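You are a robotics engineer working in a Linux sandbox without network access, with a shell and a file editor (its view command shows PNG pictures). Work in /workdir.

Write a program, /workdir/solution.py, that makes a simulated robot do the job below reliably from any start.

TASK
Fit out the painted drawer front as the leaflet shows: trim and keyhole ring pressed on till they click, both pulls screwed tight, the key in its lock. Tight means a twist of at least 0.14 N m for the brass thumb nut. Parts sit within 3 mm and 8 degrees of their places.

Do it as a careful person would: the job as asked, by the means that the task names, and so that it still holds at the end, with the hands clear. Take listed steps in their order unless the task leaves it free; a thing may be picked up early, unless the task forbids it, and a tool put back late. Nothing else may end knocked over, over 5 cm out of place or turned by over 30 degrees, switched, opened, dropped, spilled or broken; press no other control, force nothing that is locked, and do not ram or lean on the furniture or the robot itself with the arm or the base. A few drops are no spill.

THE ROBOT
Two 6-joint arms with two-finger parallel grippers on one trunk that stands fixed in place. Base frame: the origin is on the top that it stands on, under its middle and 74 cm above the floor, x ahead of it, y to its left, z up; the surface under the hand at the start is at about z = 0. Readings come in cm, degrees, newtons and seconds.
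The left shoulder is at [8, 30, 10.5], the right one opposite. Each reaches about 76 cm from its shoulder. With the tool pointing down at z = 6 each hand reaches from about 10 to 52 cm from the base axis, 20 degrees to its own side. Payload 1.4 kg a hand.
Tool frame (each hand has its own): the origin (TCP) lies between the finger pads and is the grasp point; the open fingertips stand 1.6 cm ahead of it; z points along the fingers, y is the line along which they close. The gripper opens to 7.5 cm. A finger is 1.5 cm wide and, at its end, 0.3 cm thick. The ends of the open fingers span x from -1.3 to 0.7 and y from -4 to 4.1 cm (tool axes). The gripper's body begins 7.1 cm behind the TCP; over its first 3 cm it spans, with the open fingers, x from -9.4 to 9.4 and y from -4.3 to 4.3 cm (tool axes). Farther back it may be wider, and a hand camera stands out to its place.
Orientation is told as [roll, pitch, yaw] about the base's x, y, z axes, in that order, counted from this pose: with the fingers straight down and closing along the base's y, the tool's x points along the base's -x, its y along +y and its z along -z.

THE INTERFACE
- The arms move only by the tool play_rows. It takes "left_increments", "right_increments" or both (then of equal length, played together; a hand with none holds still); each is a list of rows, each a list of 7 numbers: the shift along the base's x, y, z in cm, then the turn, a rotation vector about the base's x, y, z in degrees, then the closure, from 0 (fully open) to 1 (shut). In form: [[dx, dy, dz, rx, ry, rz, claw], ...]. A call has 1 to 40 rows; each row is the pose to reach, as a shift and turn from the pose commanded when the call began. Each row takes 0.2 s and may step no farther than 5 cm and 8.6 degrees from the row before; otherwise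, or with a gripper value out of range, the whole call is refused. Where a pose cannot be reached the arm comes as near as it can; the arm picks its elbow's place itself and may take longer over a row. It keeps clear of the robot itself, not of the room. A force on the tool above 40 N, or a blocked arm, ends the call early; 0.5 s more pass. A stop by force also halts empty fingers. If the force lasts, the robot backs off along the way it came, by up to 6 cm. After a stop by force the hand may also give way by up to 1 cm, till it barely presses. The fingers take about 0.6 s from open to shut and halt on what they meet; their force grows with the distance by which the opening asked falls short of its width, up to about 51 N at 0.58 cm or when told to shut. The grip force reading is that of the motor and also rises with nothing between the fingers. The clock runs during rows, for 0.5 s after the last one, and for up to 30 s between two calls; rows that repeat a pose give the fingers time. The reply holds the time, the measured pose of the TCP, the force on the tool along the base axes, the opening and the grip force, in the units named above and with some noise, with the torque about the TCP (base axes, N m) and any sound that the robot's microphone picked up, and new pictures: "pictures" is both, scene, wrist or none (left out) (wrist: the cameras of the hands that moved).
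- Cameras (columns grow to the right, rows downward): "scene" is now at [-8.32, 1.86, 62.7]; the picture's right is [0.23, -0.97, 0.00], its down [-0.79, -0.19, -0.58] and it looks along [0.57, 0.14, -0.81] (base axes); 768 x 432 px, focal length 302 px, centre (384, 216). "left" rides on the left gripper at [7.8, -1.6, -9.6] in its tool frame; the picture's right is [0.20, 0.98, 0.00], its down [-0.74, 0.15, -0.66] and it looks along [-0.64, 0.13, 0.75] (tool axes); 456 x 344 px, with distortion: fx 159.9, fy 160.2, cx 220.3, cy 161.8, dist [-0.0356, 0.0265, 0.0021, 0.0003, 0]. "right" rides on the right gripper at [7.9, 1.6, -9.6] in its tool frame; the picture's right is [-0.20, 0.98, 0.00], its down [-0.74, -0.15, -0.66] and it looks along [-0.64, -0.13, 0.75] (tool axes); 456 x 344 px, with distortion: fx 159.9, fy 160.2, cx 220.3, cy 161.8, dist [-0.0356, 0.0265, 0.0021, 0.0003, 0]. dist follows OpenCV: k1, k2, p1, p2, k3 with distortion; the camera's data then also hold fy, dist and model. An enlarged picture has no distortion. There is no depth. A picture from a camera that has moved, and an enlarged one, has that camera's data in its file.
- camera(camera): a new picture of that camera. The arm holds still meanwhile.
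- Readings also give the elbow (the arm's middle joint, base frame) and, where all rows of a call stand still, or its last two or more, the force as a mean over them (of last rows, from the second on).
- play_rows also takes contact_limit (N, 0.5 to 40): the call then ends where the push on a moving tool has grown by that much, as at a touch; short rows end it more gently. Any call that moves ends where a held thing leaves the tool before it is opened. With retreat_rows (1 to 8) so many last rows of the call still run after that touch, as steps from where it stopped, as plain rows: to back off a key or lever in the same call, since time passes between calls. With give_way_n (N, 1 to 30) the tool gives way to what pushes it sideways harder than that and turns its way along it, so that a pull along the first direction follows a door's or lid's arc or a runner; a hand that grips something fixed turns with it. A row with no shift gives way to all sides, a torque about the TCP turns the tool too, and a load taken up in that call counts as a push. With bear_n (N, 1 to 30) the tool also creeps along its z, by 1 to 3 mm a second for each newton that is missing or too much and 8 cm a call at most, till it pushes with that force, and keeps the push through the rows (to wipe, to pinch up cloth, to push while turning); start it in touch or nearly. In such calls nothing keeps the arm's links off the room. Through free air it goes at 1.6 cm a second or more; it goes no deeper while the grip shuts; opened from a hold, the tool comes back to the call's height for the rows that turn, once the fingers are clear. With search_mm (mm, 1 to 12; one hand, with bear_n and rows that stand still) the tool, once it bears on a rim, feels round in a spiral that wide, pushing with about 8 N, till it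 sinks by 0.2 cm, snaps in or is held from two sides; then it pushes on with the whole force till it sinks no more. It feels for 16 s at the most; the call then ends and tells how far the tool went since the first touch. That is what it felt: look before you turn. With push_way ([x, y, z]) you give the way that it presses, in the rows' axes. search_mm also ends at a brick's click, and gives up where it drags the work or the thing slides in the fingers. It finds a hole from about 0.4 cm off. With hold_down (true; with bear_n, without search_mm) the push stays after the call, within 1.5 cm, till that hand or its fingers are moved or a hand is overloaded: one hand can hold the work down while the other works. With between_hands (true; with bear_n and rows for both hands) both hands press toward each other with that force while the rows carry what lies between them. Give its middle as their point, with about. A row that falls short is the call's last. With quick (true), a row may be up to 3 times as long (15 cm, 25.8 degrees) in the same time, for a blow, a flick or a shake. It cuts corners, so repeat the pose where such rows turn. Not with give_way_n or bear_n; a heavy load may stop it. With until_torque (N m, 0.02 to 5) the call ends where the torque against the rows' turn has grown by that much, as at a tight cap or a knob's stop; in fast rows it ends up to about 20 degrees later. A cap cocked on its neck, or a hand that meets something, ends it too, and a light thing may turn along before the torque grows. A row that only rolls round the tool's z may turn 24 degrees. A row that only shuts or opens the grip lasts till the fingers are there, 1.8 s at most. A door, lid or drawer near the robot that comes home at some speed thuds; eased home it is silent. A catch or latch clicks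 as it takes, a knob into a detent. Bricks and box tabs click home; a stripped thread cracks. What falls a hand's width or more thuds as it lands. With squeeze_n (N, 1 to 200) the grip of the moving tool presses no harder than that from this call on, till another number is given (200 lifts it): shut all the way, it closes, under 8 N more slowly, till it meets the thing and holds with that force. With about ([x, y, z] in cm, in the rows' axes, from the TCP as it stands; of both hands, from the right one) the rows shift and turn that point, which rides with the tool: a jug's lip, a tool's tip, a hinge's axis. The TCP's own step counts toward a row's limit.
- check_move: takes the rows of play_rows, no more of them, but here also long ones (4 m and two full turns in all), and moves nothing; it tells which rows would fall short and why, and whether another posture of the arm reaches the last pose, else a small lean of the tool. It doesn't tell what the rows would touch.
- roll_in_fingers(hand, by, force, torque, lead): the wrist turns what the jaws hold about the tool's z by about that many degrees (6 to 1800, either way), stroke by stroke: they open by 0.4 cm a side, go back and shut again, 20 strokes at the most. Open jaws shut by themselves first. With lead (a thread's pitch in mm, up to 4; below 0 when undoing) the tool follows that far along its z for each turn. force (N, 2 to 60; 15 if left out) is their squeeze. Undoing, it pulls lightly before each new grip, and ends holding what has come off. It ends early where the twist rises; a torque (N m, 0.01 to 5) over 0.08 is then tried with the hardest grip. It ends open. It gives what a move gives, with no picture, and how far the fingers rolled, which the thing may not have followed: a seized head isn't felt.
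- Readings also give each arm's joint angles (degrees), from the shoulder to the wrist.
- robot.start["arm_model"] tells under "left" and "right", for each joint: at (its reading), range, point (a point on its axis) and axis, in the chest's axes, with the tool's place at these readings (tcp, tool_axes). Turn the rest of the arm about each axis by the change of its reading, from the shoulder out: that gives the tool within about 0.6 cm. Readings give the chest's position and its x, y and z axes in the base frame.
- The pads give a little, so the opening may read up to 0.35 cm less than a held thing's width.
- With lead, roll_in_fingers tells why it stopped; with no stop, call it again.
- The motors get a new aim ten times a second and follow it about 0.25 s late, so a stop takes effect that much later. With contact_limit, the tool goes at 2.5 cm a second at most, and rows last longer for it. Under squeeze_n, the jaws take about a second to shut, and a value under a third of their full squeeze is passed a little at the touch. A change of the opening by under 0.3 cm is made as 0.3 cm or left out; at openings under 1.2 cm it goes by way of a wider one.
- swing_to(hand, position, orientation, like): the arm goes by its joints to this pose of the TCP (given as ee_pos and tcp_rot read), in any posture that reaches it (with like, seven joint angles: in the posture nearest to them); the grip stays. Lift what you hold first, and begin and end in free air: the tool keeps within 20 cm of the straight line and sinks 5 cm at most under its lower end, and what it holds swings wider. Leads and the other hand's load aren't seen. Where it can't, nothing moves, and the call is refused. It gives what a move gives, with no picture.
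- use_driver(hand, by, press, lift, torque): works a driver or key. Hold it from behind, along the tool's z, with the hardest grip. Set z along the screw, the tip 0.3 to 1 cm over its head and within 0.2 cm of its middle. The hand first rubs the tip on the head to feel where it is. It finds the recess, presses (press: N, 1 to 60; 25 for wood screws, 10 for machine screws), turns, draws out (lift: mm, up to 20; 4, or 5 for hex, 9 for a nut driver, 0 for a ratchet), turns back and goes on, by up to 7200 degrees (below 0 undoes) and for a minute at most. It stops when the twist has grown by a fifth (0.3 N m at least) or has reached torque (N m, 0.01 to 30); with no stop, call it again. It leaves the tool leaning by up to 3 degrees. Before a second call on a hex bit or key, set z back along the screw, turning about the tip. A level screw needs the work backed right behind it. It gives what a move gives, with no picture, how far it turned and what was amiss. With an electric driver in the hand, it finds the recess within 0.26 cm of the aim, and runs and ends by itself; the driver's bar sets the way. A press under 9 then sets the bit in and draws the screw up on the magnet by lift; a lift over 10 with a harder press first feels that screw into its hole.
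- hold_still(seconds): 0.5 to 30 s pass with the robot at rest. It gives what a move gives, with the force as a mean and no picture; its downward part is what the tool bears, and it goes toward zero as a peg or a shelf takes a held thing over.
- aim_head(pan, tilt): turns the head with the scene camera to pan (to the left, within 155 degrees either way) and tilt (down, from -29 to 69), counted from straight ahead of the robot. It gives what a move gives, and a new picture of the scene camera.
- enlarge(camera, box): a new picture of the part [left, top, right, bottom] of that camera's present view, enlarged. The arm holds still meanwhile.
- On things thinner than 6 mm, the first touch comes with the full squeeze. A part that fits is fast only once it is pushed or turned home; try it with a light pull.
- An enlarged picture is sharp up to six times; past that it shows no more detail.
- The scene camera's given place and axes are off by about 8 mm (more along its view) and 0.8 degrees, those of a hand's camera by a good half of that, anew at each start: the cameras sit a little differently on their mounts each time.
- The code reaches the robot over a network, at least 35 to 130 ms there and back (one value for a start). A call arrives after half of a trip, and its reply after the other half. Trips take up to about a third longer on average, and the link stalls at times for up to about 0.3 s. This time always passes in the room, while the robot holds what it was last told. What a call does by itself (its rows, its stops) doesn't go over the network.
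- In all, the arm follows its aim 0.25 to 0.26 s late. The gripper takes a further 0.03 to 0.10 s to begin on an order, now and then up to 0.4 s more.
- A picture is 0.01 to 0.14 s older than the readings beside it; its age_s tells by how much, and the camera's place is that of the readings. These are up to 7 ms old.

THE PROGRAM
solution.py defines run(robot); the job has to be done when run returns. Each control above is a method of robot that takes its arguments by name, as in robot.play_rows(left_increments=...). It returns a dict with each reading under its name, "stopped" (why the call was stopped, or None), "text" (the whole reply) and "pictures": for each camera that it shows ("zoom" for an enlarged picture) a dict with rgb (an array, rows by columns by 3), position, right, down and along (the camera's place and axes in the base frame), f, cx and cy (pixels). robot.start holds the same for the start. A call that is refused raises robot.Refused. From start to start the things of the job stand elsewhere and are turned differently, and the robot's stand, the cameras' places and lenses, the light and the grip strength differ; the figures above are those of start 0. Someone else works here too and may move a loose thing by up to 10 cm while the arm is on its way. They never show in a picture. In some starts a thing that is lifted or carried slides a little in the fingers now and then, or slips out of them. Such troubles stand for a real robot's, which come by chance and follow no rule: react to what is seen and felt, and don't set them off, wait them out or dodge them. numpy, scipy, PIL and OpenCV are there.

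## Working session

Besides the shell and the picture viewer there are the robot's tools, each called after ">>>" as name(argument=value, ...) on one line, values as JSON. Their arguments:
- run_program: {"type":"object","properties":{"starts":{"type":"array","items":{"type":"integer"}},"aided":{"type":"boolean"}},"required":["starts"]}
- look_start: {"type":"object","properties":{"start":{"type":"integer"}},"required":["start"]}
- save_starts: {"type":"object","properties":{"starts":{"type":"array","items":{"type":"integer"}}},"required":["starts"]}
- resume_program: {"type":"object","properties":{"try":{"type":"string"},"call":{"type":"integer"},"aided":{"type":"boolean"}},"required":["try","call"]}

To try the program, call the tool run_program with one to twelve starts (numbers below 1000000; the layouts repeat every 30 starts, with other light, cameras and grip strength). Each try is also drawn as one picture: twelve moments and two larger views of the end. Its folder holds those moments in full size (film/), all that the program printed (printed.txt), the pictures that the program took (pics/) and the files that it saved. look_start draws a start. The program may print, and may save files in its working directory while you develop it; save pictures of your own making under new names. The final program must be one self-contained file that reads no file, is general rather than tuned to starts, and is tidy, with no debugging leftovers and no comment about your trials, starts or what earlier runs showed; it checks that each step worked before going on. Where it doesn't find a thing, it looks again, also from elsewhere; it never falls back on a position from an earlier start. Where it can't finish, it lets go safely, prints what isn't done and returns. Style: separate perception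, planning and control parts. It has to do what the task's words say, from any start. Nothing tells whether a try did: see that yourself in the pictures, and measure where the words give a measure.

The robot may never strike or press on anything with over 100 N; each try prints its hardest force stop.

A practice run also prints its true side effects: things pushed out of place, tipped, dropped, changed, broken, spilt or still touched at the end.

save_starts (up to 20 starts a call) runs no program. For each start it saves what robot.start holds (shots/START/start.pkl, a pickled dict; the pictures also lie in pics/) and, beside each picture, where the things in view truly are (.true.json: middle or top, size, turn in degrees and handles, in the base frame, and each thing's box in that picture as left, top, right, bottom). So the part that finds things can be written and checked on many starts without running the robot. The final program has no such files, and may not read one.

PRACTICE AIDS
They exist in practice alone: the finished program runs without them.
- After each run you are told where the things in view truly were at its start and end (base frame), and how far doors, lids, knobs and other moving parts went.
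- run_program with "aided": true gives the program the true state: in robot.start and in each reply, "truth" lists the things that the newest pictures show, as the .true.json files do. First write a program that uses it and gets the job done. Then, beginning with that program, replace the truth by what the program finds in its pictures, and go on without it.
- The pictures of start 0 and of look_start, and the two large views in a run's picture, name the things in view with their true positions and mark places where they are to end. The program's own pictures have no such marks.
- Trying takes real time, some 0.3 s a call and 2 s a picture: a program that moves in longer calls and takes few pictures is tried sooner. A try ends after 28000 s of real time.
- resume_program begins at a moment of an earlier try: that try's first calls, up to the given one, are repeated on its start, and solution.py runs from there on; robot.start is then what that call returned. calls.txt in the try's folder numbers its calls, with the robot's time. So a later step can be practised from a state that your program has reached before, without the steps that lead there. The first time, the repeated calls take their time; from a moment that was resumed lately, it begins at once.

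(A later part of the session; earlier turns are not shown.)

```bash
cd /workdir && cat src/p00_head.py src/p10_geometry.py src/p20_shapes.py src/p25_kit.py
```

```text
"""Fits out a painted drawer front with two arms, in the order of its leaflet.

Lengths are in cm, angles in degrees, forces in newtons. A pose is a 4 x 4 matrix.
"""
import contextlib
import functools
import itertools
import re
from dataclasses import dataclass

import cv2
import numpy as np
from scipy.optimize import linear_sum_assignment
from scipy.spatial.transform import Rotation


# ======================================================================================
# Geometry
# ======================================================================================

X_AXIS, Y_AXIS, Z_AXIS = np.eye(3)
UPWARD = np.r_[Z_AXIS, 0, 0, 0]
FINGERS_DOWN = np.diag([-1.0, 1.0, -1.0])


def unit(vector):
    vector = np.asarray(vector, float)
    return vector / max(np.linalg.norm(vector), 1e-12)


def rotation(vector):
    """The rotation matrix of a rotation vector."""
    return cv2.Rodrigues(np.radians(np.asarray(vector, float)))[0]


def rotation_vector(matrix):
    return np.degrees(Rotation.from_matrix(matrix).as_rotvec())


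def make_pose(axes=np.eye(3), position=(0, 0, 0)):
    pose = np.eye(4)
    pose[:3, :3], pose[:3, 3] = axes, position
    return pose


def flat_pose(x, y, z, yaw=0.0):
    return make_pose(rotation(yaw * Z_AXIS), (x, y, z))


def inverse(pose):
    return make_pose(pose[:3, :3].T, -pose[:3, :3].T @ pose[:3, 3])


def apply(pose, points):
    return np.asarray(points, float) @ pose[:3, :3].T + pose[:3, 3]


def carry_points(poses, points):
    """The points, given in the frame of each of the poses."""
    return points @ np.swapaxes(poses[..., :3, :3], -1, -2) + poses[..., None, :3, 3]


def nudged(pose, step):
    """The pose shifted by step[:3] and turned about its own origin by step[3:] (outer axes)."""
    return make_pose(rotation(step[3:]) @ pose[:3, :3], pose[:3, 3] + step[:3])


def shifted(pose, shift):
    return make_pose(position=shift) @ pose


def raised(pose, height):
    return shifted(pose, height * Z_AXIS)


def turned_about(pose, centre, turn):
    """The pose, turned about the upright line through the centre."""
    return flat_pose(*centre, turn) @ shifted(pose, -centre)


def turns_of(pose, count):
    """The pose, turned about its own z in so many equal steps."""
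    return np.array([pose @ flat_pose(0, 0, 0, 360 * index / count) for index in range(count)])


def nearest_turn(pose, count, other):
    """Of so many equal turns of the pose about its own z, the one that is most like the other pose."""
    return max(turns_of(pose, count), key=lambda turned: turned[:3, 0] @ other[:3, 0])


def step_between(start, end):
    """The step for which nudged(start, step) is end."""
    return np.r_[end[:3, 3] - start[:3, 3], rotation_vector(end[:3, :3] @ start[:3, :3].T)]


def yaw_of(pose):
    return np.degrees(np.arctan2(pose[1, 0], pose[0, 0]))


def tilt_of(pose):
    return np.degrees(np.arccos(np.clip(pose[2, 2], -1, 1)))


def turn_onto(source, target):
    """The smallest rotation that takes one direction into another."""
    axis = np.cross(source, target)
    return rotation(unit(axis) * np.degrees(np.arctan2(np.linalg.norm(axis), source @ target)))


def carried_to(lever):
    """The matrix that turns a body's small step at one point into its step at a point a lever away."""
    matrix = np.eye(6)
    matrix[:3, 3:] = np.radians(np.cross(np.eye(3), lever)).T
    return matrix


# ======================================================================================
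# Models: shapes made of flat faces and convex solids
# ======================================================================================

@dataclass
class Piece:
    """A flat polygon (with a normal) or a convex solid (without one) of a single material."""
    points: np.ndarray
    material: str
    normal: np.ndarray = None
    level: float = 0.0
    weight: float = 1.0


def circle(radius, centre=(0, 0), count=40):
    angle = np.linspace(0, 2 * np.pi, count, endpoint=False)
    return np.c_[np.cos(angle), np.sin(angle)] * radius + centre


def rectangle(half_x, half_y, centre=(0, 0)):
    return np.array([[1, 1], [-1, 1], [-1, -1], [1, -1]]) * [half_x, half_y] + centre


def at_height(outline, z):
    return np.c_[outline, np.full(len(outline), z)]


def face(outline, z, material, up=1, weight=1.0):
    return [Piece(at_height(outline, z), material, up * Z_AXIS, z, weight)]


def lathe(profile, material, centre=(0, 0), count=40, weight=1.0):
    """The convex solid of revolution through the (radius, z) pairs of the profile."""
    points = np.vstack([at_height(circle(r, centre, count), z) for r, z in profile])
    return [Piece(points, material, None, points[:, 2].mean(), weight)]


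def bead(radius, z, half_height, material, centre=(0, 0)):
    angles = np.radians([-50, -25, 0, 25, 50, 75])
    return lathe(zip(radius * np.cos(angles), z + half_height * np.sin(angles)), material, centre, 16)


def prism(outline, low, high, top, side, bottom=None, weight=1.0):
    outline = np.asarray(outline, float)
    if cv2.contourArea(outline.astype(np.float32), True) < 0:
        outline = outline[::-1]
    pieces = face(outline, low, bottom or top, -1, weight)
    for a, b in zip(outline, np.roll(outline, -1, axis=0)):
        corners = np.array([[*a, low], [*b, low], [*b, high], [*a, high]])
        pieces.append(Piece(corners, side, unit([b[1] - a[1], a[0] - b[0], 0]), (low + high) / 2, weight))
    return pieces + face(outline, high, top, 1, weight)


def tube(path, material, count=16):
    """Cones along a path of (x, y, z, radius) nodes."""
    pieces = []
    for a, b in zip(np.array(path[:-1]), np.array(path[1:])):
        axes = turn_onto(Z_AXIS, unit(b[:3] - a[:3]))
        points = np.vstack([at_height(circle(node[3], count=count), 0) @ axes.T + node[:3] for node in (a, b)])
        pieces.append(Piece(points, material, None, points[:, 2].mean()))
    return pieces


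def moved(pieces, pose, weight=1.0):
    return [Piece(apply(pose, p.points), p.material, None if p.normal is None else pose[:3, :3] @ p.normal,
                  p.level + pose[2, 3], p.weight * weight) for p in pieces]


class Shape:
    """A list of pieces, stacked along the shape's z axis."""

    def __init__(self, pieces):
        self.pieces = pieces
        self.points = np.vstack([p.points for p in pieces])
        self.ends = np.cumsum([0] + [len(p.points) for p in pieces])
        self.middles = np.array([p.points.mean(axis=0) for p in pieces])
        self.normals = np.array([np.zeros(3) if p.normal is None else p.normal for p in pieces])
        self.levels = np.array([p.level for p in pieces])
        self.radius = np.linalg.norm(self.points[:, :2], axis=1).max()
        self.low, self.high = self.points.min(axis=0), self.points.max(axis=0)
        self.corners = np.array(list(itertools.product(*zip(self.low, self.high))))

    def skin(self):
        """Points all over the shape, at most one to a cell of a fine grid."""
        sides = [np.linspace(a, b, int(np.linalg.norm(b - a) / 0.3) + 2) for piece in self.pieces if piece.normal is not None
                 for a, b in zip(piece.points, np.roll(piece.points, -1, axis=0))]
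        points = np.vstack([self.points, *sides])
        points = points[np.argsort(-np.linalg.norm(points - (self.low + self.high) / 2, axis=1))]
        return points[np.unique(np.floor(points / 0.45), axis=0, return_index=True)[1]]

    def painting_order(self, eye):
        """The pieces that face the eye, the hindmost first."""
        offset = eye - self.middles
        facing = (offset * self.normals).sum(axis=1) >= 0
        depth = np.abs(eye[2] - self.levels) + 1e-6 * np.linalg.norm(offset, axis=1) * ~self.normals[:, 2].astype(bool)
        return [i for i in np.argsort(-np.round(depth, 7), kind="stable") if facing[i]]


# ======================================================================================
# Models: the kit, its parts and the gripper
# The kit frame has its origin on the middle of the board's top, x away from the robot, y to its left.
# ======================================================================================

SHEET_LEVEL, TABLE_LEVEL = -2.0, -3.4
SHEET_OUTLINE, BOARD_OUTLINE = rectangle(16.44, 41.93, (5.78, 0)), rectangle(8.95, 23.94)
SIGNS = (1, -1)
LONG_SEAT_X, SHORT_SEAT_Y, LONG_PEG, SHORT_PEG = 7.1, 22.1, 15.0, 3.0
STUD_X, STUD_YS, STUD_HEIGHT = 1.6, (10.3, 16.7), 1.75
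BARREL, BARREL_HEIGHT, LOCK_DEPTH = (0.4, 0.0), 0.8, 2.0
PEG_HEIGHT = 0.69
LEAF_SEAT = (0.555, 4.42)
LEAF_PEGS = ((1.3, 4.7), (-1.1, 3.8))
LEAF_OUTLINE = np.c_[
    [3.59, 2.12, 1.89, 0.81, 0.30, -0.59, -1.20, -1.90, -2.41, -3.19,
     -3.49, -2.27, -1.32, -0.80, 0.18, 0.81, 1.49, 2.11, 2.50, 3.00],
    [1.72, 1.54, 2.11, 1.65, 2.12, 1.45, 1.71, 0.85, 0.92, -0.14,
     -1.35, -2.04, -1.65, -2.12, -1.46, -1.72, -0.86, -0.91, 0.04, 0.25]]
PLATE_QUARTER = np.array([(1.4, 0.6), (1.7, 1.42), (1.2, 2.2), (1.68, 3.12), (1.19, 4.0), (1.29, 4.71), (0.58, 5.42)])
PLATE_THICKNESS, EYE_THICKNESS, EYE_SPACING = 0.5, 0.6, 3.2
KEY_BOW, KEY_HOLDER = 4.6, (20.3, -38.5)
LEAFLET_LEAN = 33


def peg(centre):
    return (lathe([(0.3, 0), (0.3, PEG_HEIGHT - 0.11)], "peg", centre, 20)
            + lathe([(0.3, PEG_HEIGHT - 0.11), (0.2, PEG_HEIGHT)], "peg_top", centre, 20))


def board_pieces():
    pieces = prism(BOARD_OUTLINE, SHEET_LEVEL, 0, "paint", "paint_side", weight=0)[:-1]
    pieces += face(BOARD_OUTLINE, 0, "paint", weight=0.3)
    pegs = []
    for s in SIGNS:
        pieces += face(rectangle(0.63, 19.73, (s * LONG_SEAT_X, 0)), 0, "bare")
        pieces += face(rectangle(4.73, 0.63, (0, s * SHORT_SEAT_Y)), 0, "bare")
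        pieces += face((0.87 * LEAF_OUTLINE + [0.5, 4.445]) * [1, s], 0, "bare")
        pegs += [(x, s * y) for x, y in LEAF_PEGS]
        for t in SIGNS:
            pieces += face(circle(1.405, (s * LONG_SEAT_X, t * SHORT_SEAT_Y)), 0, "bare")
            pegs += [(s * LONG_SEAT_X, t * SHORT_SEAT_Y), (s * LONG_SEAT_X, t * LONG_PEG),
                     (s * SHORT_PEG, t * SHORT_SEAT_Y)]
        for y in STUD_YS:
            pieces += lathe([(0.3, 0), (0.3, STUD_HEIGHT - 0.23), (0.2, STUD_HEIGHT)], "steel", (STUD_X, s * y), 20)
    pieces += [piece for centre in pegs for piece in peg(centre)]
    pieces += lathe([(0.584, 0), (0.584, BARREL_HEIGHT)], "barrel", BARREL)
    pieces += face(circle(0.584, BARREL), BARREL_HEIGHT, "bright_steel") + face(circle(0.29, BARREL), BARREL_HEIGHT, "hole")
    return pieces


def block(half_x, half_y, centre, height, weight=0.0):
    return prism(rectangle(half_x, half_y, centre), SHEET_LEVEL, SHEET_LEVEL + height, "block", "block_side", weight=weight)


def sheet_pieces():
    """The plywood sheet with the jig round the board and the rests of the pulls and the key."""
    pieces = prism(SHEET_OUTLINE, TABLE_LEVEL, SHEET_LEVEL, "sheet", "ply_edge", weight=0)[:-1]
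    pieces += face(SHEET_OUTLINE, SHEET_LEVEL, "sheet", weight=0.5)
    for s in SIGNS:
        pieces += block(0.8, 4.29, (1.1, s * 33.5), 0.45, 0.3)
        for t in SIGNS:
            pieces += block(0.6, 2.5, (s * 9.6, t * 21.5), 1.0) + block(2.5, 0.6, (s * 6.5, t * 24.6), 1.0)
            pieces += block(2.08, 0.29, (-7.2, s * 34.5 + t * 2.2), 0.8)
    return pieces + block(1.4, 1.4, KEY_HOLDER, 2.0, 0.5)


def moulding_pieces(length):
    pieces = prism(rectangle(0.785, length / 2 - 0.02), 0, 1.03, "walnut", "walnut_side")
    for y in np.linspace(-1, 1, length) * (length / 2 - 0.595):
        pieces += bead(0.437, 1.14, 0.22, "gold", (0, y))
    return pieces


def disc(radius, height, side, end):
    return face(circle(radius), 0, end, -1) + lathe([(radius, 0), (radius, height)], side) + face(circle(radius), height, end)


def washer(radius, bore, height, side, end):
    return disc(radius, height, side, end) + face(circle(bore), height, "bore") + face(circle(bore), 0, "bore", -1)


def rosette_pieces():
    pieces = disc(1.69, 1.07, "walnut_side", "walnut") + bead(0.48, 1.24, 0.24, "orange")
    return pieces + [piece for centre in circle(0.983, count=8) for piece in bead(0.368, 1.24, 0.18, "gold", centre)]


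def leaf_pieces(side):
    return prism(LEAF_OUTLINE * [1, side], 0, 1.11, "teal", "teal_side")


def plate_pieces():
    half = np.vstack([[(1.89, 0)], PLATE_QUARTER, [(0, 6)], PLATE_QUARTER[::-1] * [-1, 1]])
    pieces = prism(np.vstack([half, -half]), 0, 0.47, "brass_face", "brass")
    for s in SIGNS:
        hole = circle(0.355, (0, s * EYE_SPACING))
        pieces += face(hole, 0.47, "bore") + face(hole, 0, "bore", -1)
    boss = lathe([(0.9, 0.47), (0.9, 1.15), (0.5, 1.4)], "brass_face")[0]
    return pieces + [Piece(boss.points * [1, 1.6, 1], boss.material, None, boss.level, 0)]


def bail_pieces():
    arm = np.array([(-0.7, 3.2, 0.3, 0.27), (-1.57, 3.29, 0.3, 0.28), (-2.71, 3.61, 0.3, 0.37), (-3.8, 3.1, 0.3, 0.465),
                    (-4.16, 1.95, 0.3, 0.385), (-4.3, 1.16, 0.3, 0.385)])
    knuckle = lathe([(0.46, -1.17), (0.77, -0.68), (0.77, 0.68), (0.46, 1.17)], "brass")
    pieces = moved(knuckle, make_pose(rotation(90 * X_AXIS), (-4.3, 0, 0.3)))
    for s in SIGNS:
        eye = washer(0.85, 0.36, EYE_THICKNESS, "brass", "brass_face")
        pieces += tube(arm * [1, s, 1, 1], "brass") + moved(eye, flat_pose(0, s * EYE_SPACING, 0))
    return pieces


def nut_pieces():
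    return (lathe([(1.135, 0.12), (1.135, 1.025)], "brass")
            + lathe([(0.795, 1.6), (0.605, 2.085)], "bore") + lathe([(0.605, 2.085), (0.12, 2.4)], "brass_face"))


def key_pieces():
    bow = moved(washer(1.185, 0.55, 0.48, "key", "key_face"), make_pose(rotation(90 * Y_AXIS), (-0.24, 0, KEY_BOW)))
    return lathe([(0.12, 0), (0.228, 0.15), (0.228, KEY_BOW - 1.18)], "key") + bow


def leaflet_points(shares, widths):
    """Points of the leaning leaflet, from its foot (share 0) up to its head (share 1)."""
    return np.multiply.outer(shares, 31 * rotation(LEAFLET_LEAN * Y_AXIS)[:, 2]) + np.multiply.outer(widths, 21.2 * Y_AXIS)


def leaflet_pieces():
    """The leaflet, a little enlarged, as a flight of narrow strips."""
    return [Piece(leaflet_points(share + np.array([-1, -1, 1, 1]) / 60, np.array([-1, 1, 1, -1]) * 1.03), "paper",
                  rotation(LEAFLET_LEAN * Y_AXIS) @ -X_AXIS, -8, 0) for share in np.linspace(0, 1, 41)]


KIT = Shape(sheet_pieces() + board_pieces())

OPEN_GAP, FINGERTIP = 7.5, 1.45
FINGER_TIP = [(0.62, 0, 1.38), (0.57, 0.294, 1.38), (-0.51, 0, 1.385), (-0.51, 0.294, 1.385)]
FINGER_WAIST = [(-0.03, 0, -1.33), (0.61, 0.769, -1.34), (-1.77, 0, -0.04), (-1.77, 0.615, -0.04)]
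FINGER_ROOT = [(-0.73, 0.271, -4.94), (0.665, 2.458, -5.41), (-5.39, 0.271, -3.92), (-5.39, 1.966, -3.92)]


def box_points(low, high):
    return np.array(list(itertools.product(*zip(low, high))), float)


def finger_pieces(gap):
    return [Piece((np.array(points) + [0, gap / 2, 0]) * [1, s, 1], "finger")
            for s in SIGNS for points in (FINGER_TIP + FINGER_WAIST, FINGER_WAIST + FINGER_ROOT)]


def limbs_shape(limbs):
    """Rods round limbs, given as (start, end, radius), that only hide things."""
    rods = [piece for start, end, radius in limbs for piece in tube([(*start, radius), (*end, radius)], "finger")]
    return Shape(moved(rods, np.eye(4), 0))


def gripper_shape(gap):
    """The fingers, whose edges count, and the carriages and housing, which only hide things."""
    reach = gap / 2 + 2.7
    boxes = [((-6.2, -reach, -7.5), (0.7, reach, -5.6)), ((-8, -5.2, -13), (0, 5.2, -7))]
    return Shape(finger_pieces(gap) + [Piece(box_points(*box), "finger", None, -8, 0) for box in boxes])
```

```bash
cd /workdir && cat src/p27_parts.py src/p28_bench.py; cat dev/tr.sh dev/sb.sh dev/replay.py
```

```text
@dataclass(eq=False)
class Kind:
    """A kind of part. Its frame has its origin under it and z up, as it sits on the board."""
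    name: str
    shape: Shape
    fixing: str            # "click", "lay", "screw" or "insert"
    seats: list            # its places on the board
    holes: list            # where it goes over its pegs, studs or barrel
    entry: float           # the height above its seat at which it first meets them
    symmetry: int          # how many turns about z leave it looking the same
    pinches: list          # (middle of the pads, the tool's turns about z, width, cost); turn 0 closes along y
    floor: float = 0.25    # fingertips that come from above stay over this
    play: float = 1.4      # the fingers come opened this much wider than it is
    drop: float = 0.0      # it is let go this high above its seat
    rests: tuple = (0,)    # the tilts about y at which it may be found
    stops: tuple = (0,)    # the tilts at which it may be put down for a new grasp
    rights: float = 0.0    # let go at this tilt, it still falls back on its base
    sight: float = 0.0     # the camera sees its lower end from this many degrees off its axis
    bites: tuple = ((0, 0), (-0.36, 5))    # (how much farther the fingers may reach than the pinch says, cost)

    @property
    def spins(self):
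        """The turns about z that stand in for further pinches of a round part."""
        return self.symmetry if self.symmetry > 2 else 1

    def hole_offsets(self, pose, seat):
        """How far the holes of a part in this pose are from their places on the seat."""
        holes = at_height(self.holes, 0)
        return apply(pose, holes) - apply(nearest_turn(seat, self.symmetry, pose), holes)

    def is_on(self, pose, seat):
        """Whether a part in this pose has gone onto the pegs, studs or barrel of the seat."""
        offsets = self.hole_offsets(pose, seat)
        highest = {"lay": 0.35, "screw": self.entry + 0.2}.get(self.fixing, self.entry - 0.2)
        aside = np.linalg.norm(offsets[:, :2], axis=1).max()
        return tilt_of(pose) < 10 and aside < (0.6 if self.fixing == "insert" else 0.35) and offsets[:, 2].max() < highest


LEAST_QUALITY, SURE_QUALITY = 0.3, 0.72


@dataclass(eq=False)
class Part:
    kind: Kind
    pose: np.ndarray
    quality: float = 0.5   # how well a picture has shown it to lie so
    evidence: float = 1.0  # how much of that picture it explains
    seat: np.ndarray = None

    def is_sure(self):
        """A tilted part looks much alike at other tilts, so it takes a better match to be sure of it."""
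        return self.quality > (SURE_QUALITY if tilt_of(self.pose) < 15 else 0.9)

    def outline(self):
        return apply(self.pose, self.kind.shape.skin)

    def middle(self):
        return apply(self.pose, (self.kind.shape.low + self.kind.shape.high) / 2)


def across(width, z, places=(0,), pegs=np.inf):
    """Pinches across a long part, the dearer the farther they are from its middle."""
    return [((0, y, z), (90, -90), width, 0.4 * abs(y) + 6 * (y / pegs) ** 2) for y in places]


def mirrored(y):
    return [(0, s * y) for s in SIGNS]


PULL_Y = sum(STUD_YS) / 2
NUT_SEAT_Z = PLATE_THICKNESS + EYE_THICKNESS
LONG_MOULDING = Kind(
    "long moulding", Shape(moulding_pieces(40)), "click", [flat_pose(s * LONG_SEAT_X, 0, 0) for s in SIGNS],
    mirrored(LONG_PEG), PEG_HEIGHT, 2, across(1.56, 0.65, (0, 2, -2, 4, -4, 7, -7), LONG_PEG))
SHORT_MOULDING = Kind(
    "short moulding", Shape(moulding_pieces(10)), "click", [flat_pose(0, s * SHORT_SEAT_Y, 0, 90) for s in SIGNS],
    mirrored(SHORT_PEG), PEG_HEIGHT, 2, across(1.56, 0.65, (0, 1.5, -1.5, 3, -3), SHORT_PEG))
ROSETTE = Kind(
    "rosette", Shape(rosette_pieces()), "click",
    [flat_pose(s * LONG_SEAT_X, t * SHORT_SEAT_Y, 0) for s in SIGNS for t in SIGNS],
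    [(0, 0)], PEG_HEIGHT, 8, [((0, 0, 0.65), (0, 15, 30), 3.38, 0)], rests=(0, 37, 90, 180), stops=(0, 90, 180), rights=45)
LEAVES = [Kind(
    name, Shape(leaf_pieces(s)), "click", [flat_pose(LEAF_SEAT[0], s * LEAF_SEAT[1], 0)],
    (np.array(LEAF_PEGS) - LEAF_SEAT) * [1, s], PEG_HEIGHT, 1, [((0, 0, 0.65), (s * 22, s * 22 + 180), 3.7, 0)])
    for name, s in (("left leaf", 1), ("right leaf", -1))]
RING = Kind(
    "keyhole ring", Shape(washer(1.3, 0.62, 0.9, "brass", "brass_face")), "click", [flat_pose(*BARREL, 0)],
    [(0, 0)], BARREL_HEIGHT, 24, [((0, 0, 0.6), (0,), 2.58, 0)], floor=0.2,
    rests=(0, 45, 90), stops=(0, 90), rights=45)
PLATE = Kind(
    "back plate", Shape(plate_pieces()), "lay", [flat_pose(STUD_X, s * PULL_Y, 0) for s in SIGNS],
    mirrored(EYE_SPACING), STUD_HEIGHT, 2, across(3.8, 0.2), floor=-0.3, play=0.9, drop=0.55)
BAIL = Kind(
    "bail", Shape(bail_pieces()), "lay", [flat_pose(STUD_X, s * PULL_Y, PLATE_THICKNESS) for s in SIGNS],
    mirrored(EYE_SPACING), STUD_HEIGHT - PLATE_THICKNESS, 1, [((-4.3, 0, 0.3), (90, -90), 1.54, 0)], floor=-0.15, drop=0.15)
NUT = Kind(
    "thumb nut", Shape(nut_pieces()), "screw", [flat_pose(STUD_X, s * y, NUT_SEAT_Z) for s in SIGNS for y in STUD_YS],
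    [(0, 0)], STUD_HEIGHT - NUT_SEAT_Z, 24, [((0, 0, 0.6), (0,), 2.2, 0)], floor=0.2, drop=0.55,
    rests=(0, 90, 120), stops=(0, 90, 120), rights=30)
KEY = Kind(
    "key", Shape(key_pieces()), "insert", [flat_pose(*BARREL, BARREL_HEIGHT - LOCK_DEPTH)], [(0, 0)], LOCK_DEPTH, 2,
    across(0.45, KEY_BOW) + [((x, 0, KEY_BOW), (0, 180), 2.4, 8) for x in (0.3, -0.3)],
    rests=(0, 90), stops=(90,), sight=26, bites=((0.7, 0), (0, 5), (-0.36, 8)))
KEY_IN_HOLDER, BESIDE_HOLDER = flat_pose(*KEY_HOLDER, SHEET_LEVEL), np.array([-3.8, 10.5, 0.1])
LEAFLET_ORDER = [LONG_MOULDING, SHORT_MOULDING, ROSETTE, *LEAVES, RING, PLATE, BAIL, NUT, KEY]


class Relief:
    """The heights of things that stand on the table, on a grid."""
    CELL, CORNER, CELLS = 0.15, np.array([-36.0, -66.0]), (560, 880)

    def __init__(self, pieces=()):
        self.heights = np.full(self.CELLS, TABLE_LEVEL, np.float32)
        for piece in sorted(pieces, key=lambda piece: piece.points[:, 2].max()):
            cells = (((piece.points[:, :2] - self.CORNER) / self.CELL - 0.5)[:, ::-1] * 16).astype(np.int32)
            outline = cv2.convexHull(cells) if piece.normal is None else cells
            cv2.fillPoly(self.heights, [outline], float(piece.points[:, 2].max()), shift=4)
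        self.widened = {}

    @classmethod
    def places(cls):
        """The middle of each cell, on the table."""
        grid = (np.stack(np.indices(cls.CELLS, np.float32), axis=-1) + 0.5) * cls.CELL + cls.CORNER
        return np.dstack([grid, np.full(cls.CELLS, TABLE_LEVEL)])

    @classmethod
    def brush(cls, radius):
        size = 2 * int(round(radius / cls.CELL)) + 1
        return cv2.getStructuringElement(cv2.MORPH_ELLIPSE, (size, size))

    def height(self, points, margin=0.0):
        """The greatest height within the margin round each point; with a margin below zero, the least."""
        if margin not in self.widened:
            self.widened[margin] = (cv2.dilate if margin > 0 else cv2.erode)(self.heights, self.brush(abs(margin)))
        rows, columns = (np.clip(((points[..., axis] - self.CORNER[axis]) / self.CELL).astype(int), 0, self.CELLS[axis] - 1)
                         for axis in range(2))
        return self.widened[margin][rows, columns]

    def clearance(self, points, margin=0.0):
        """How far the lowest point of each set of points stays above things."""
        return (points[..., 2] - self.height(points, margin)).min(axis=-1)

    def unsunk(self, shape, pose):
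        """The pose, raised where it has been measured a little too low."""
        depth = -self.clearance(apply(pose, shape.skin), -0.3)
        return raised(pose, depth * (0 < depth < 0.45))

    def landings(self, shape, pose, way):
        """The poses, along the way through the given one, in which the shape comes to lie on something."""
        way = way / -way[2]
        poses = np.array([shifted(pose, way * depth) for depth in np.arange(-6, 6, 0.2)])
        rooms = self.clearance(carry_points(poses, shape.skin), -0.15)
        touches = np.flatnonzero((rooms[:-1] > 0) & (rooms[1:] <= 0))
        return [shifted(poses[index], way * min(rooms[index], 0.2)) for index in touches]

    def flat_spots(self, radius):
        """Places on and in front of the sheet where a disc of that radius would lie flat."""
        spots = np.array(list(itertools.product(np.arange(-18, 20), np.arange(-40, 41))))
        disc = np.vstack([circle(r, count=int(10 * r) + 1) for r in np.arange(radius, 0, -0.6)])
        heights = self.height(spots[:, None] + disc, 0.45)
        return np.c_[spots, heights[:, 0]][np.ptp(heights, axis=1) < 0.05]


class Bench:
    """What is known to be on the table."""

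    def __init__(self):
        self.parts, self.refuted, self.made = [], [], {}
        self.leaflet, self.clutter = [], Relief()
        self.expect_key()

    def expect_key(self):
        """The key is hard to make out from afar, so it is looked for in its holder."""
        if not any(part.kind is KEY for part in self.parts):
            self.parts.append(Part(KEY, KEY_IN_HOLDER, 1.0))

    def loose(self, kind=None):
        return [part for part in self.parts if part.seat is None and kind in (None, part.kind)]

    def free_seats(self, kind):
        return [seat for seat in kind.seats if not any(part.seat is seat for part in self.parts)]

    def seats_under(self, part):
        return [seat for seat in self.free_seats(part.kind) if part.kind.is_on(part.pose, seat)]

    def knows_all(self, quality=0.0):
        """Whether as many loose parts have been seen, and that well, as the board has free seats for."""
        return sum(part.quality > quality for part in self.loose()) == sum(len(self.free_seats(kind)) for kind in LEAFLET_ORDER)

    def forget(self, part):
        self.parts = [other for other in self.parts if other is not part]

    def refute(self, part):
        """Forgets a part that hasn't been where or as it was seen, and distrusts its place."""
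        self.forget(part)
        self.refuted.append(part.pose[:3, 3])

    def doubts(self, part):
        return sum(np.linalg.norm(place - part.pose[:3, 3]) < 2 for place in self.refuted)

    def revise(self, things, outdated):
        """Takes in newly seen things, each a list of the parts that it may be, the likeliest first.

        Each thing becomes one part at most, and of each kind no more are kept than the board has seats for.
        """
        things = things + [[part] for part in self.loose() if part not in outdated]
        options = []
        for index, thing in enumerate(things):
            options += [(part.quality * (part.evidence / thing[0].evidence) ** 2 * 0.8 ** self.doubts(part), index, part)
                        for part in thing]
        chosen = {}
        for merit, index, part in sorted(options, key=lambda option: -option[0]):
            room = len(self.free_seats(part.kind)) - sum(other.kind is part.kind for other in chosen.values())
            if index not in chosen and room > 0 and merit > LEAST_QUALITY:
                chosen[index] = part
        self.parts = [part for part in self.parts if part.seat is not None] + list(chosen.values())

    def remembered(self, make, parts):
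        key = (make, len(self.leaflet), *((part.kind.name, part.pose.tobytes(), part.seat is None) for part in parts))
        if key not in self.made:
            pieces = KIT.pieces + self.leaflet
            for part in parts:
                pieces += moved(part.kind.shape.pieces, part.pose, 0 if part.seat is None else 0.3)
            self.made = dict([*self.made.items()][-3:] + [(key, make(pieces))])
        return self.made[key]

    def scenery(self, without=()):
        """The kit and the parts as one shape, in which the edges of loose parts don't count."""
        return self.remembered(Shape, [part for part in self.parts if part not in without])

    def relief(self, without=()):
        return self.remembered(Relief, [part for part in self.parts if part not in without])
#!/bin/bash
# tr.sh run_start from to [width]: the trace between two calls
awk -v a=$2 -v b=$3 '$1+0>=a && $1+0<=b && $1 ~ /^[0-9]+$/ && $4!="PRINT"' /workdir/runs/${1/_/_start}/trace.txt | awk '{$2="";$3="";print}' | sed -E 's/\[ /[/g; s/ \]/]/g; s/([^0-9])0\.([0-9])/\1.\2/g; s/-?0\.([] ])/0\1/g; s/stopped in row//; s/  +/ /g' | cut -c1-${4:-170}
#!/bin/bash
# sb.sh run n: first n setbacks of each start, runs of equal ones folded
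for d in /workdir/runs/$1_start${3:-*}; do echo "== ${d##*_}"; grep -E "^ *[0-9]+ +[0-9]+ +[0-9]+ (SETBACK|UNFINISHED|Trace|CUT)" $d/trace.txt | awk '{n=$1;$1="";$2="";$3="";$4=""; m=substr($0,5,70); if(m==last){printf ",%s",n} else {printf "%s%s @%s",(NR>1?"\n":""),m,n}; last=m} END{if(NR)print ""}' | head -${2:-8}; done
"""replay(run_start, until): replays from the last checkpoint; returns job and the list of looks."""
import sys,os; sys.path.insert(0,'/workdir/dev')
from hd import *
import harness, sol
G=vars(sol); LOOKS_=[]; CUR={}
_look=sol.Hand.look
def look(s,points=None):
    v=_look(s,points); LOOKS_.append(dict(n=CUR['r'].n,views=v,hand=s,tool=s.arm.pose(),gap=s.arm.gap(),scenery=s.bench.scenery(),held=s.held,grip=s.grip,first=s.first_grip,parts=[(p.kind,p.pose.copy(),p.seat is not None) for p in s.bench.parts])); return v
sol.Hand.look=look
_watch=sol.Hand.watch
def watch(s,goal=None):
    r=_watch(s,goal); LOOKS_[-1].update(grip=s.grip,goal=goal); return r
sol.Hand.watch=watch
def replay(name,until,first=None,say=False):
    folder='/workdir/runs/'+name.replace('_','_start'); LOOKS_.clear()
    n=max(int(f.split('job_')[1][:-4]) for f in glob.glob(folder+'/job_*.pkl') if int(f.split('job_')[1][:-4])<=(first or until))
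    r=CUR['r']=harness.Replay(folder,n,until); job=harness.thaw(G,f'{folder}/job_{n}.pkl',r)
    line=[l for l in open(folder+'/trace.txt') if l.split()[:1]==[str(n)] and '=====' in l][-1]
    kind=next(k for k in LEAFLET_ORDER if '= '+k.name in line)
    sol.print=lambda *a: None
    try: job.fit_one(kind)
    except (harness.Done,Unfinished): pass
    return job,{l['n']:l for l in LOOKS_}
def draw(l,which=-1,scale=1,loose=False,extra=(),size=None):
    v=l['views'][which]; k=scale; im=cv2.resize(v.rgb,None,fx=k,fy=k,interpolation=cv2.INTER_CUBIC)
    B=[(l['scenery'],np.eye(4))]+([(l['held'].kind.shape,l['tool']@l['grip'])] if l['held'] else [])+list(extra)+[(gripper_shape(l['gap']),l['tool'])]
    d=Drawing(v,B)
    for i,c in zip(range(len(B)),[(0,255,255)]+[(0,255,0)]*(len(B)-2)+[(255,0,255)]):
        e=d.edges(i,4./k*1.5)
        if e is not None:
            for p in e.pixels*k: im[int(p[1]),int(p[0])]=c
    cv2.putText(im,str(l['n']),(4,16),0,.55,(255,255,255),2)
    return im if size is None else cv2.resize(im,size,interpolation=cv2.INTER_AREA)
def sheet(ims,cols):
    while len(ims)%cols: ims.append(0*ims[0])
    save(np.vstack([np.hstack(ims[i:i+cols]) for i in range(0,len(ims),cols)]))
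```

```bash
cd /workdir && cat src/p30_vision.py
```

```text
# ======================================================================================
# Perception: fitting the models to pictures
# ======================================================================================

COLOURS = {
    "table": (80, 74, 68), "sheet": (175, 160, 130), "ply_edge": (110, 95, 65), "block": (180, 148, 98),
    "block_side": (135, 105, 65), "paint": (210, 120, 42), "paint_side": (115, 55, 28),
    "bare": (172, 142, 92), "peg": (125, 95, 58), "peg_top": (190, 152, 102), "steel": (150, 146, 140),
    "barrel": (150, 85, 35), "bright_steel": (185, 185, 185), "hole": (25, 18, 12),
    "walnut": (88, 62, 48), "walnut_side": (55, 36, 28), "gold": (215, 158, 48), "orange": (215, 100, 35),
    "teal": (45, 128, 112), "teal_side": (28, 85, 72), "brass": (140, 100, 32), "brass_face": (150, 110, 36),
    "bore": (85, 60, 22), "key": (125, 118, 105), "key_face": (125, 112, 90), "finger": (45, 44, 42),
    "paper": (190, 180, 165),
}
MATERIALS = list(COLOURS)
MIRRORING = ("key", "key_face")
SHINY = (*MIRRORING, "brass", "brass_face", "bore", "steel", "barrel")
GROUNDS = ("table", "sheet", "block", "paint", "bare")
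BRASS_TINT = np.array([0.25, 0.75, -0.2])
NEAR_PLANE, EDGE_SPACING = 0.5, 2.7


def tones(rgb):
    """Two hue measures and a brightness; their differences hardly depend on the light."""
    logs = np.log(np.asarray(rgb, np.float32) + 8)
    red, green, blue = logs[..., 0], logs[..., 1], logs[..., 2]
    return np.stack([red - green, (red + green) / 2 - blue, 0.15 * red + 0.25 * green + 0.1 * blue], axis=-1)


def contrast(inner, outer):
    """The change of tones across an edge; zero where shine makes it unsure. Brass walls mirror the ground."""
    if inner == "brass" and outer in GROUNDS:
        return -BRASS_TINT
    change = tones(COLOURS[outer]) - tones(COLOURS[inner])
    unsure = inner in MIRRORING or np.linalg.norm(change) < 0.45 and (inner in SHINY or outer in SHINY)
    return 0 * change if unsure else change


CONTRASTS = np.array([[contrast(inner, outer) for outer in MATERIALS] for inner in MATERIALS])


class View:
    """A picture without distortion, and the pose of its camera."""

    def __init__(self, rgb, focal, centre, pose):
        self.rgb, self.focal, self.centre, self.pose = rgb, focal, np.asarray(centre, float), pose
        self.size = np.array(rgb.shape[1::-1])

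    def smooth(self):
        return cv2.GaussianBlur(self.rgb.astype(np.float32), (0, 0), 0.7)

    def halved(self):
        width, height = self.size // 2
        rgb = cv2.resize(self.rgb[:2 * height, :2 * width], (width, height), interpolation=cv2.INTER_AREA)
        return View(rgb, self.focal / 2, self.centre / 2, self.pose)

    def cropped(self, low, high):
        return View(self.rgb[low[1]:high[1], low[0]:high[0]], self.focal, self.centre - low, self.pose)

    def window(self, points, margin):
        """The corners of the part of the picture that shows the points."""
        pixels = self.project(points)
        low = np.clip(pixels.min(axis=0) - margin, 0, self.size - 8).astype(int)
        return low, np.clip(pixels.max(axis=0) + margin, low + 8, self.size).astype(int)

    def pixels(self, in_camera):
        return self.centre + self.focal * in_camera[..., :2] / np.maximum(in_camera[..., 2:], 1e-3)

    def project(self, points):
        return self.pixels(apply(inverse(self.pose), points))

    def scale(self, place):
        """Pixels to the centimetre at that place."""
        return self.focal / max(apply(inverse(self.pose), place)[2], 5)

    def rays(self, pixels):
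        slopes = (np.asarray(pixels, float) - self.centre) / self.focal
        return np.concatenate([slopes, np.ones_like(slopes[..., :1])], axis=-1) @ self.pose[:3, :3].T

    def on_level(self, pixels, z):
        """Where the rays through the pixels meet the level z."""
        rays = self.rays(pixels)
        return self.pose[:3, 3] + rays * (z - self.pose[2, 3]) / np.minimum(rays[..., 2:], -1e-3)

    def inside(self, pixels, margin=0):
        return np.all((pixels >= margin) & (pixels < self.size - margin), axis=-1)

    def shows(self, points):
        return self.inside(self.project(points)).all()

    def sample(self, pixels, image=None):
        grid = (pixels - 0.5).astype(np.float32)
        return cv2.remap(self.smooth if image is None else image, grid[..., 0], grid[..., 1], cv2.INTER_LINEAR,
                         borderMode=cv2.BORDER_REPLICATE)

    def limits(self):
        """Planes (normal, offset) in the camera's frame that bound what it shows, with a small margin."""
        low, high = (-20 - self.centre) / self.focal, (self.size + 20 - self.centre) / self.focal
        return np.array([[0, 0, 1, -NEAR_PLANE], [1, 0, -low[0], 0], [0, 1, -low[1], 0],
                         [-1, 0, high[0], 0], [0, -1, high[1], 0]])


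def clip_polygon(points, planes):
    for plane in planes:
        side = points @ plane[:3] + plane[3]
        if len(points) == 0 or side.min() >= 0:
            continue
        after, side_after = np.roll(points, -1, axis=0), np.roll(side, -1)
        crosses = (side >= 0) != (side_after >= 0)
        share = side / np.where(crosses, side - side_after, 1)
        both = np.stack([points, points + share[:, None] * (after - points)], axis=1)
        points = both[np.c_[side >= 0, crosses]]
    return points


class Drawing:
    """What a view would show of some bodies, which are (shape, pose) pairs, the hindmost first."""

    def __init__(self, view, bodies, under=None):
        self.view, self.under = view, under
        self.ids = np.zeros(view.rgb.shape[:2], np.int32) if under is None else under.ids.copy()
        self.materials = [MATERIALS.index("table")] if under is None else list(under.materials)
        self.levels = [TABLE_LEVEL] if under is None else list(under.levels)
        self.planes = [np.r_[Z_AXIS, -np.inf]] if under is None else list(under.planes)
        self.outlines = [self.draw(shape, pose) for shape, pose in bodies]

    def draw(self, shape, pose):
        view, planes, outlines = self.view, self.view.limits(), []
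        to_camera = inverse(view.pose) @ pose
        if np.any((apply(to_camera, shape.corners) @ planes[:, :3].T + planes[:, 3]).max(axis=0) < 0):
            return outlines
        points = apply(to_camera, shape.points)
        sides = points @ planes[:, :3].T + planes[:, 3]
        hidden = (np.maximum.reduceat(sides, shape.ends[:-1]) < 0).any(axis=1)
        cut = (np.minimum.reduceat(sides, shape.ends[:-1]) < 0).any(axis=1)
        levels = np.minimum.reduceat(apply(pose, shape.points)[:, 2], shape.ends[:-1])
        normals = shape.normals @ pose[:3, :3].T
        fronts = np.where(normals.any(axis=1, keepdims=True), np.c_[normals, (normals * apply(pose, shape.middles)).sum(axis=1)],
                          np.c_[np.tile(Z_AXIS, (len(levels), 1)), levels])
        for index in shape.painting_order(inverse(to_camera)[:3, 3]):
            if hidden[index]:
                continue
            piece, outline = shape.pieces[index], points[shape.ends[index]:shape.ends[index + 1]]
            if piece.normal is None:
                outline = outline[outline[:, 2] > NEAR_PLANE]
                outline = outline[cv2.convexHull(view.pixels(outline).astype(np.float32), returnPoints=False)[:, 0]]
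            if cut[index]:
                outline = clip_polygon(outline, planes)
            if len(outline) < 3:
                continue
            pixels = view.pixels(outline)
            if cv2.contourArea(pixels.astype(np.float32), True) < 0:
                outline, pixels = outline[::-1], pixels[::-1]
            cv2.fillPoly(self.ids, [np.round((pixels - 0.5) * 16).astype(np.int32)], len(self.materials), shift=4)
            outlines.append((len(self.materials), piece.weight, outline))
            self.materials.append(MATERIALS.index(piece.material))
            self.levels.append(levels[index])
            self.planes.append(fronts[index])
        return outlines

    def material_map(self):
        return np.array(self.materials, np.uint8)[self.ids]

    def level_map(self):
        """The least height that what each pixel shows may have."""
        return np.array(self.levels, np.float32)[self.ids]

    def edges(self, body, spacing):
        """Evenly spaced samples of a body's visible edges between different materials."""
        view, outlines = self.view, [o for o in self.outlines[body] if o[1] > 0]
        if not outlines:
            return None
        starts = np.vstack([o[2] for o in outlines])
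        ends = np.vstack([np.roll(o[2], -1, axis=0) for o in outlines])
        owner = np.repeat(np.arange(len(outlines)), [len(o[2]) for o in outlines])
        run = view.pixels(ends) - view.pixels(starts)
        length = np.linalg.norm(run, axis=1) + 1e-9
        total = np.cumsum(length)
        marks = np.arange(spacing / 2, total[-1], spacing)
        index = np.searchsorted(total, marks)
        share = (1 - (total[index] - marks) / length[index])[:, None]
        near, far = (1 - share) / starts[index, 2:], share / ends[index, 2:]
        points = (near * starts[index] + far * ends[index]) / (near + far)
        normals = run[index, ::-1] * [1, -1] / length[index, None]
        pixels = view.pixels(points)
        keep = view.inside(pixels, 4)
        points, normals, pixels, owner = points[keep], normals[keep], pixels[keep], owner[index][keep]
        inner, outer = (self.ids[tuple((pixels + side * normals).astype(int).T[::-1])] for side in (-1.5, 1.8))
        ids, materials = np.array([o[0] for o in outlines])[owner], np.array(self.materials)
        points = apply(view.pose, points)
        keep = (inner == ids) & (outer < ids) & (materials[inner] != materials[outer])
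        if self.under is not None:
            planes = np.array(self.planes)[self.under.ids[tuple(pixels.astype(int).T[::-1])]]
            keep &= (points * planes[:, :3]).sum(axis=1) > planes[:, 3] - 0.4
        if not keep.any():
            return None
        return Edges(view, points[keep], pixels[keep], normals[keep], materials[inner[keep]],
                     materials[outer[keep]], np.array([o[1] for o in outlines])[owner[keep]])


@dataclass
class Edges:
    """Edge samples of a model in one view, and how far from them the picture shows its edges."""
    view: View
    points: np.ndarray
    pixels: np.ndarray
    normals: np.ndarray
    inner: np.ndarray
    outer: np.ndarray
    weights: np.ndarray
    offsets: np.ndarray = None
    strengths: np.ndarray = None

    def search(self, reach):
        """Finds, along each normal, the nearby change of colour that suits the two materials best."""
        stride = max(0.5, reach / 14)
        steps = np.arange(-np.ceil(reach / stride) - 3, np.ceil(reach / stride) + 4) * stride
        lines = self.pixels[:, None] + steps[None, :, None] * self.normals[:, None]
        along = self.normals[:, None, ::-1] * [1, -1] * max(1.0, stride)
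        colour = sum(self.view.sample(lines + side * along) for side in (-1, 0, 1)) / 3
        tone = tones(colour)
        change = tone[:, 4:] - tone[:, :-4]
        expected = CONTRASTS[self.inner, self.outer]
        size = np.linalg.norm(expected, axis=1, keepdims=True)
        unsure = size == 0
        magnitude = np.linalg.norm(change, axis=2)
        matching = np.einsum("nsk,nk->ns", change, expected / np.maximum(size, 1e-6))
        response = np.where(unsure, magnitude, np.maximum(matching, 0) ** 2 / (magnitude + 1e-6))
        middle, rows = steps[2:-2], np.arange(len(lines))
        peaks = (response[:, 1:-1] >= response[:, :-2]) & (response[:, 1:-1] > response[:, 2:])
        best = 1 + np.argmax(peaks * response[:, 1:-1] * np.exp(-0.5 * (middle[1:-1] / (0.7 * reach)) ** 2), axis=1)
        self.strengths = peaks[rows, best - 1] * response[rows, best] / np.where(unsure, 0.3, 0.6 * size)[:, 0]
        self.offsets = middle[best] + stride * self.centre_of_change(colour, best + 2)
        self.strengths *= self.view.inside(self.pixels + self.offsets[:, None] * self.normals, 2)
        return self

    @staticmethod
    def centre_of_change(colour, index):
        """Where, counted from the index, each line of colours is half way through its change."""
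        window = np.clip(index[:, None] + np.arange(-3, 4), 0, colour.shape[1] - 1)
        local = colour[np.arange(len(colour))[:, None], window]
        slope = np.maximum(np.einsum("nsk,nk->ns", np.diff(local, axis=1), local[:, -1] - local[:, 0]), 0) ** 2
        return slope @ (np.arange(6) - 2.5) / (slope.sum(axis=1) + 1e-9)

    def trust(self):
        return self.weights * np.clip((self.strengths - 0.12) / 0.4, 0, 1)

    def linearised(self, change, origin):
        """Residuals in pixels once the body has undergone a change, and their slopes for a further step."""
        view, points = self.view, apply(change, self.points)
        in_camera = apply(inverse(view.pose), points)
        residuals = ((view.pixels(in_camera) - self.pixels) * self.normals).sum(axis=1) - self.offsets
        slope = np.c_[self.normals, -(self.normals * in_camera[:, :2]).sum(axis=1) / in_camera[:, 2]]
        slope = slope * (view.focal / in_camera[:, 2:]) @ view.pose[:3, :3].T
        return residuals, np.c_[slope, np.radians(np.cross(points - origin, slope))]


@dataclass
class Fit:
    pose: np.ndarray
    covariance: np.ndarray
    match: float = 0.0      # the share of the model's edge samples that the pictures bear out
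    samples: float = 0.0

    def outdoes(self, other):
        """Whether clearly more edges speak for this fit; one that hides the shape matches well with few."""
        gain = (self.match - 0.25) * self.samples - (other.match - 0.25) * other.samples
        return self.match > 0.5 and gain > max(0.12 * other.samples, 6)


def spread(shift, turn, axes=np.eye(3), lever=np.zeros(3)):
    """The covariance of a pose that may shift along and turn about the axes, about a point a lever away."""
    mixing = np.zeros((6, 6))
    mixing[:3, :3] = axes * shift
    mixing[3:, 3:] = axes * turn
    mixing[:3, 3:] = np.radians(np.cross(lever, mixing[3:, 3:].T)).T
    return mixing @ mixing.T


def fit_shape(views, shape, prior, covariance, width, behind=(), in_front=(), enough=0.0, tries=8):
    """Moves a shape until its edges lie on those of the views, which at first may be `width` pixels off.

    It is drawn toward the prior pose as firmly as the covariance says. Until the match is good enough,
    it is tried again from other poses round about.
    """
    grounds = [Drawing(view, behind) for view in views]
    steps = np.random.default_rng(0).multivariate_normal(np.zeros(6), covariance, tries - 1)
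    fits = []
    for step in (np.zeros(6), *steps):
        fits.append(settle(grounds, shape, nudged(prior, step), prior, covariance, width / (1.5 if fits else 1), in_front))
        if fits[-1].match >= enough:
            break
    return max(fits, key=lambda fit: fit.match)


def settle(grounds, shape, pose, prior, covariance, width, in_front):
    """One fit from a first pose, with edge searches that narrow step by step."""
    firmness = np.linalg.inv(covariance)
    finest = max(ground.view.focal for ground in grounds)
    for reach in [reach for reach in (40, 28, 20, 14, 9, 6) if reach <= width] + [4, 3, 2]:
        found = [Drawing(ground.view, [(shape, pose), *in_front], ground).edges(0, EDGE_SPACING) for ground in grounds]
        found = [edges.search(max(2.0, reach * edges.view.focal / finest)) for edges in found if edges is not None]
        if not found:
            return Fit(prior, covariance)
        drawn = inverse(pose)
        widths = np.concatenate([np.full(len(e.points), max(2.0, reach * e.view.focal / finest)) for e in found])
        trust = np.concatenate([e.trust() for e in found])
        for narrowing in (0.8, 0.6, 0.45, 0.3, 0.3):
            residuals, slopes = map(np.concatenate, zip(*(e.linearised(pose @ drawn, pose[:3, 3]) for e in found)))
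            weights = trust / (1 + (residuals / (narrowing * widths)) ** 2) ** 2 / (0.45 * widths) ** 2
            normal = slopes.T @ (slopes * weights[:, None]) + firmness
            step = np.linalg.solve(normal, firmness @ step_between(pose, prior) - slopes.T @ (weights * residuals))
            pose = nudged(pose, step)
    counted = np.concatenate([e.weights for e in found])
    match = (np.minimum(2 * trust, counted) / (1 + (residuals / 1.2) ** 4)).sum() / (counted.sum() + 1)
    return Fit(pose, np.linalg.inv(normal), match, counted.sum())
```

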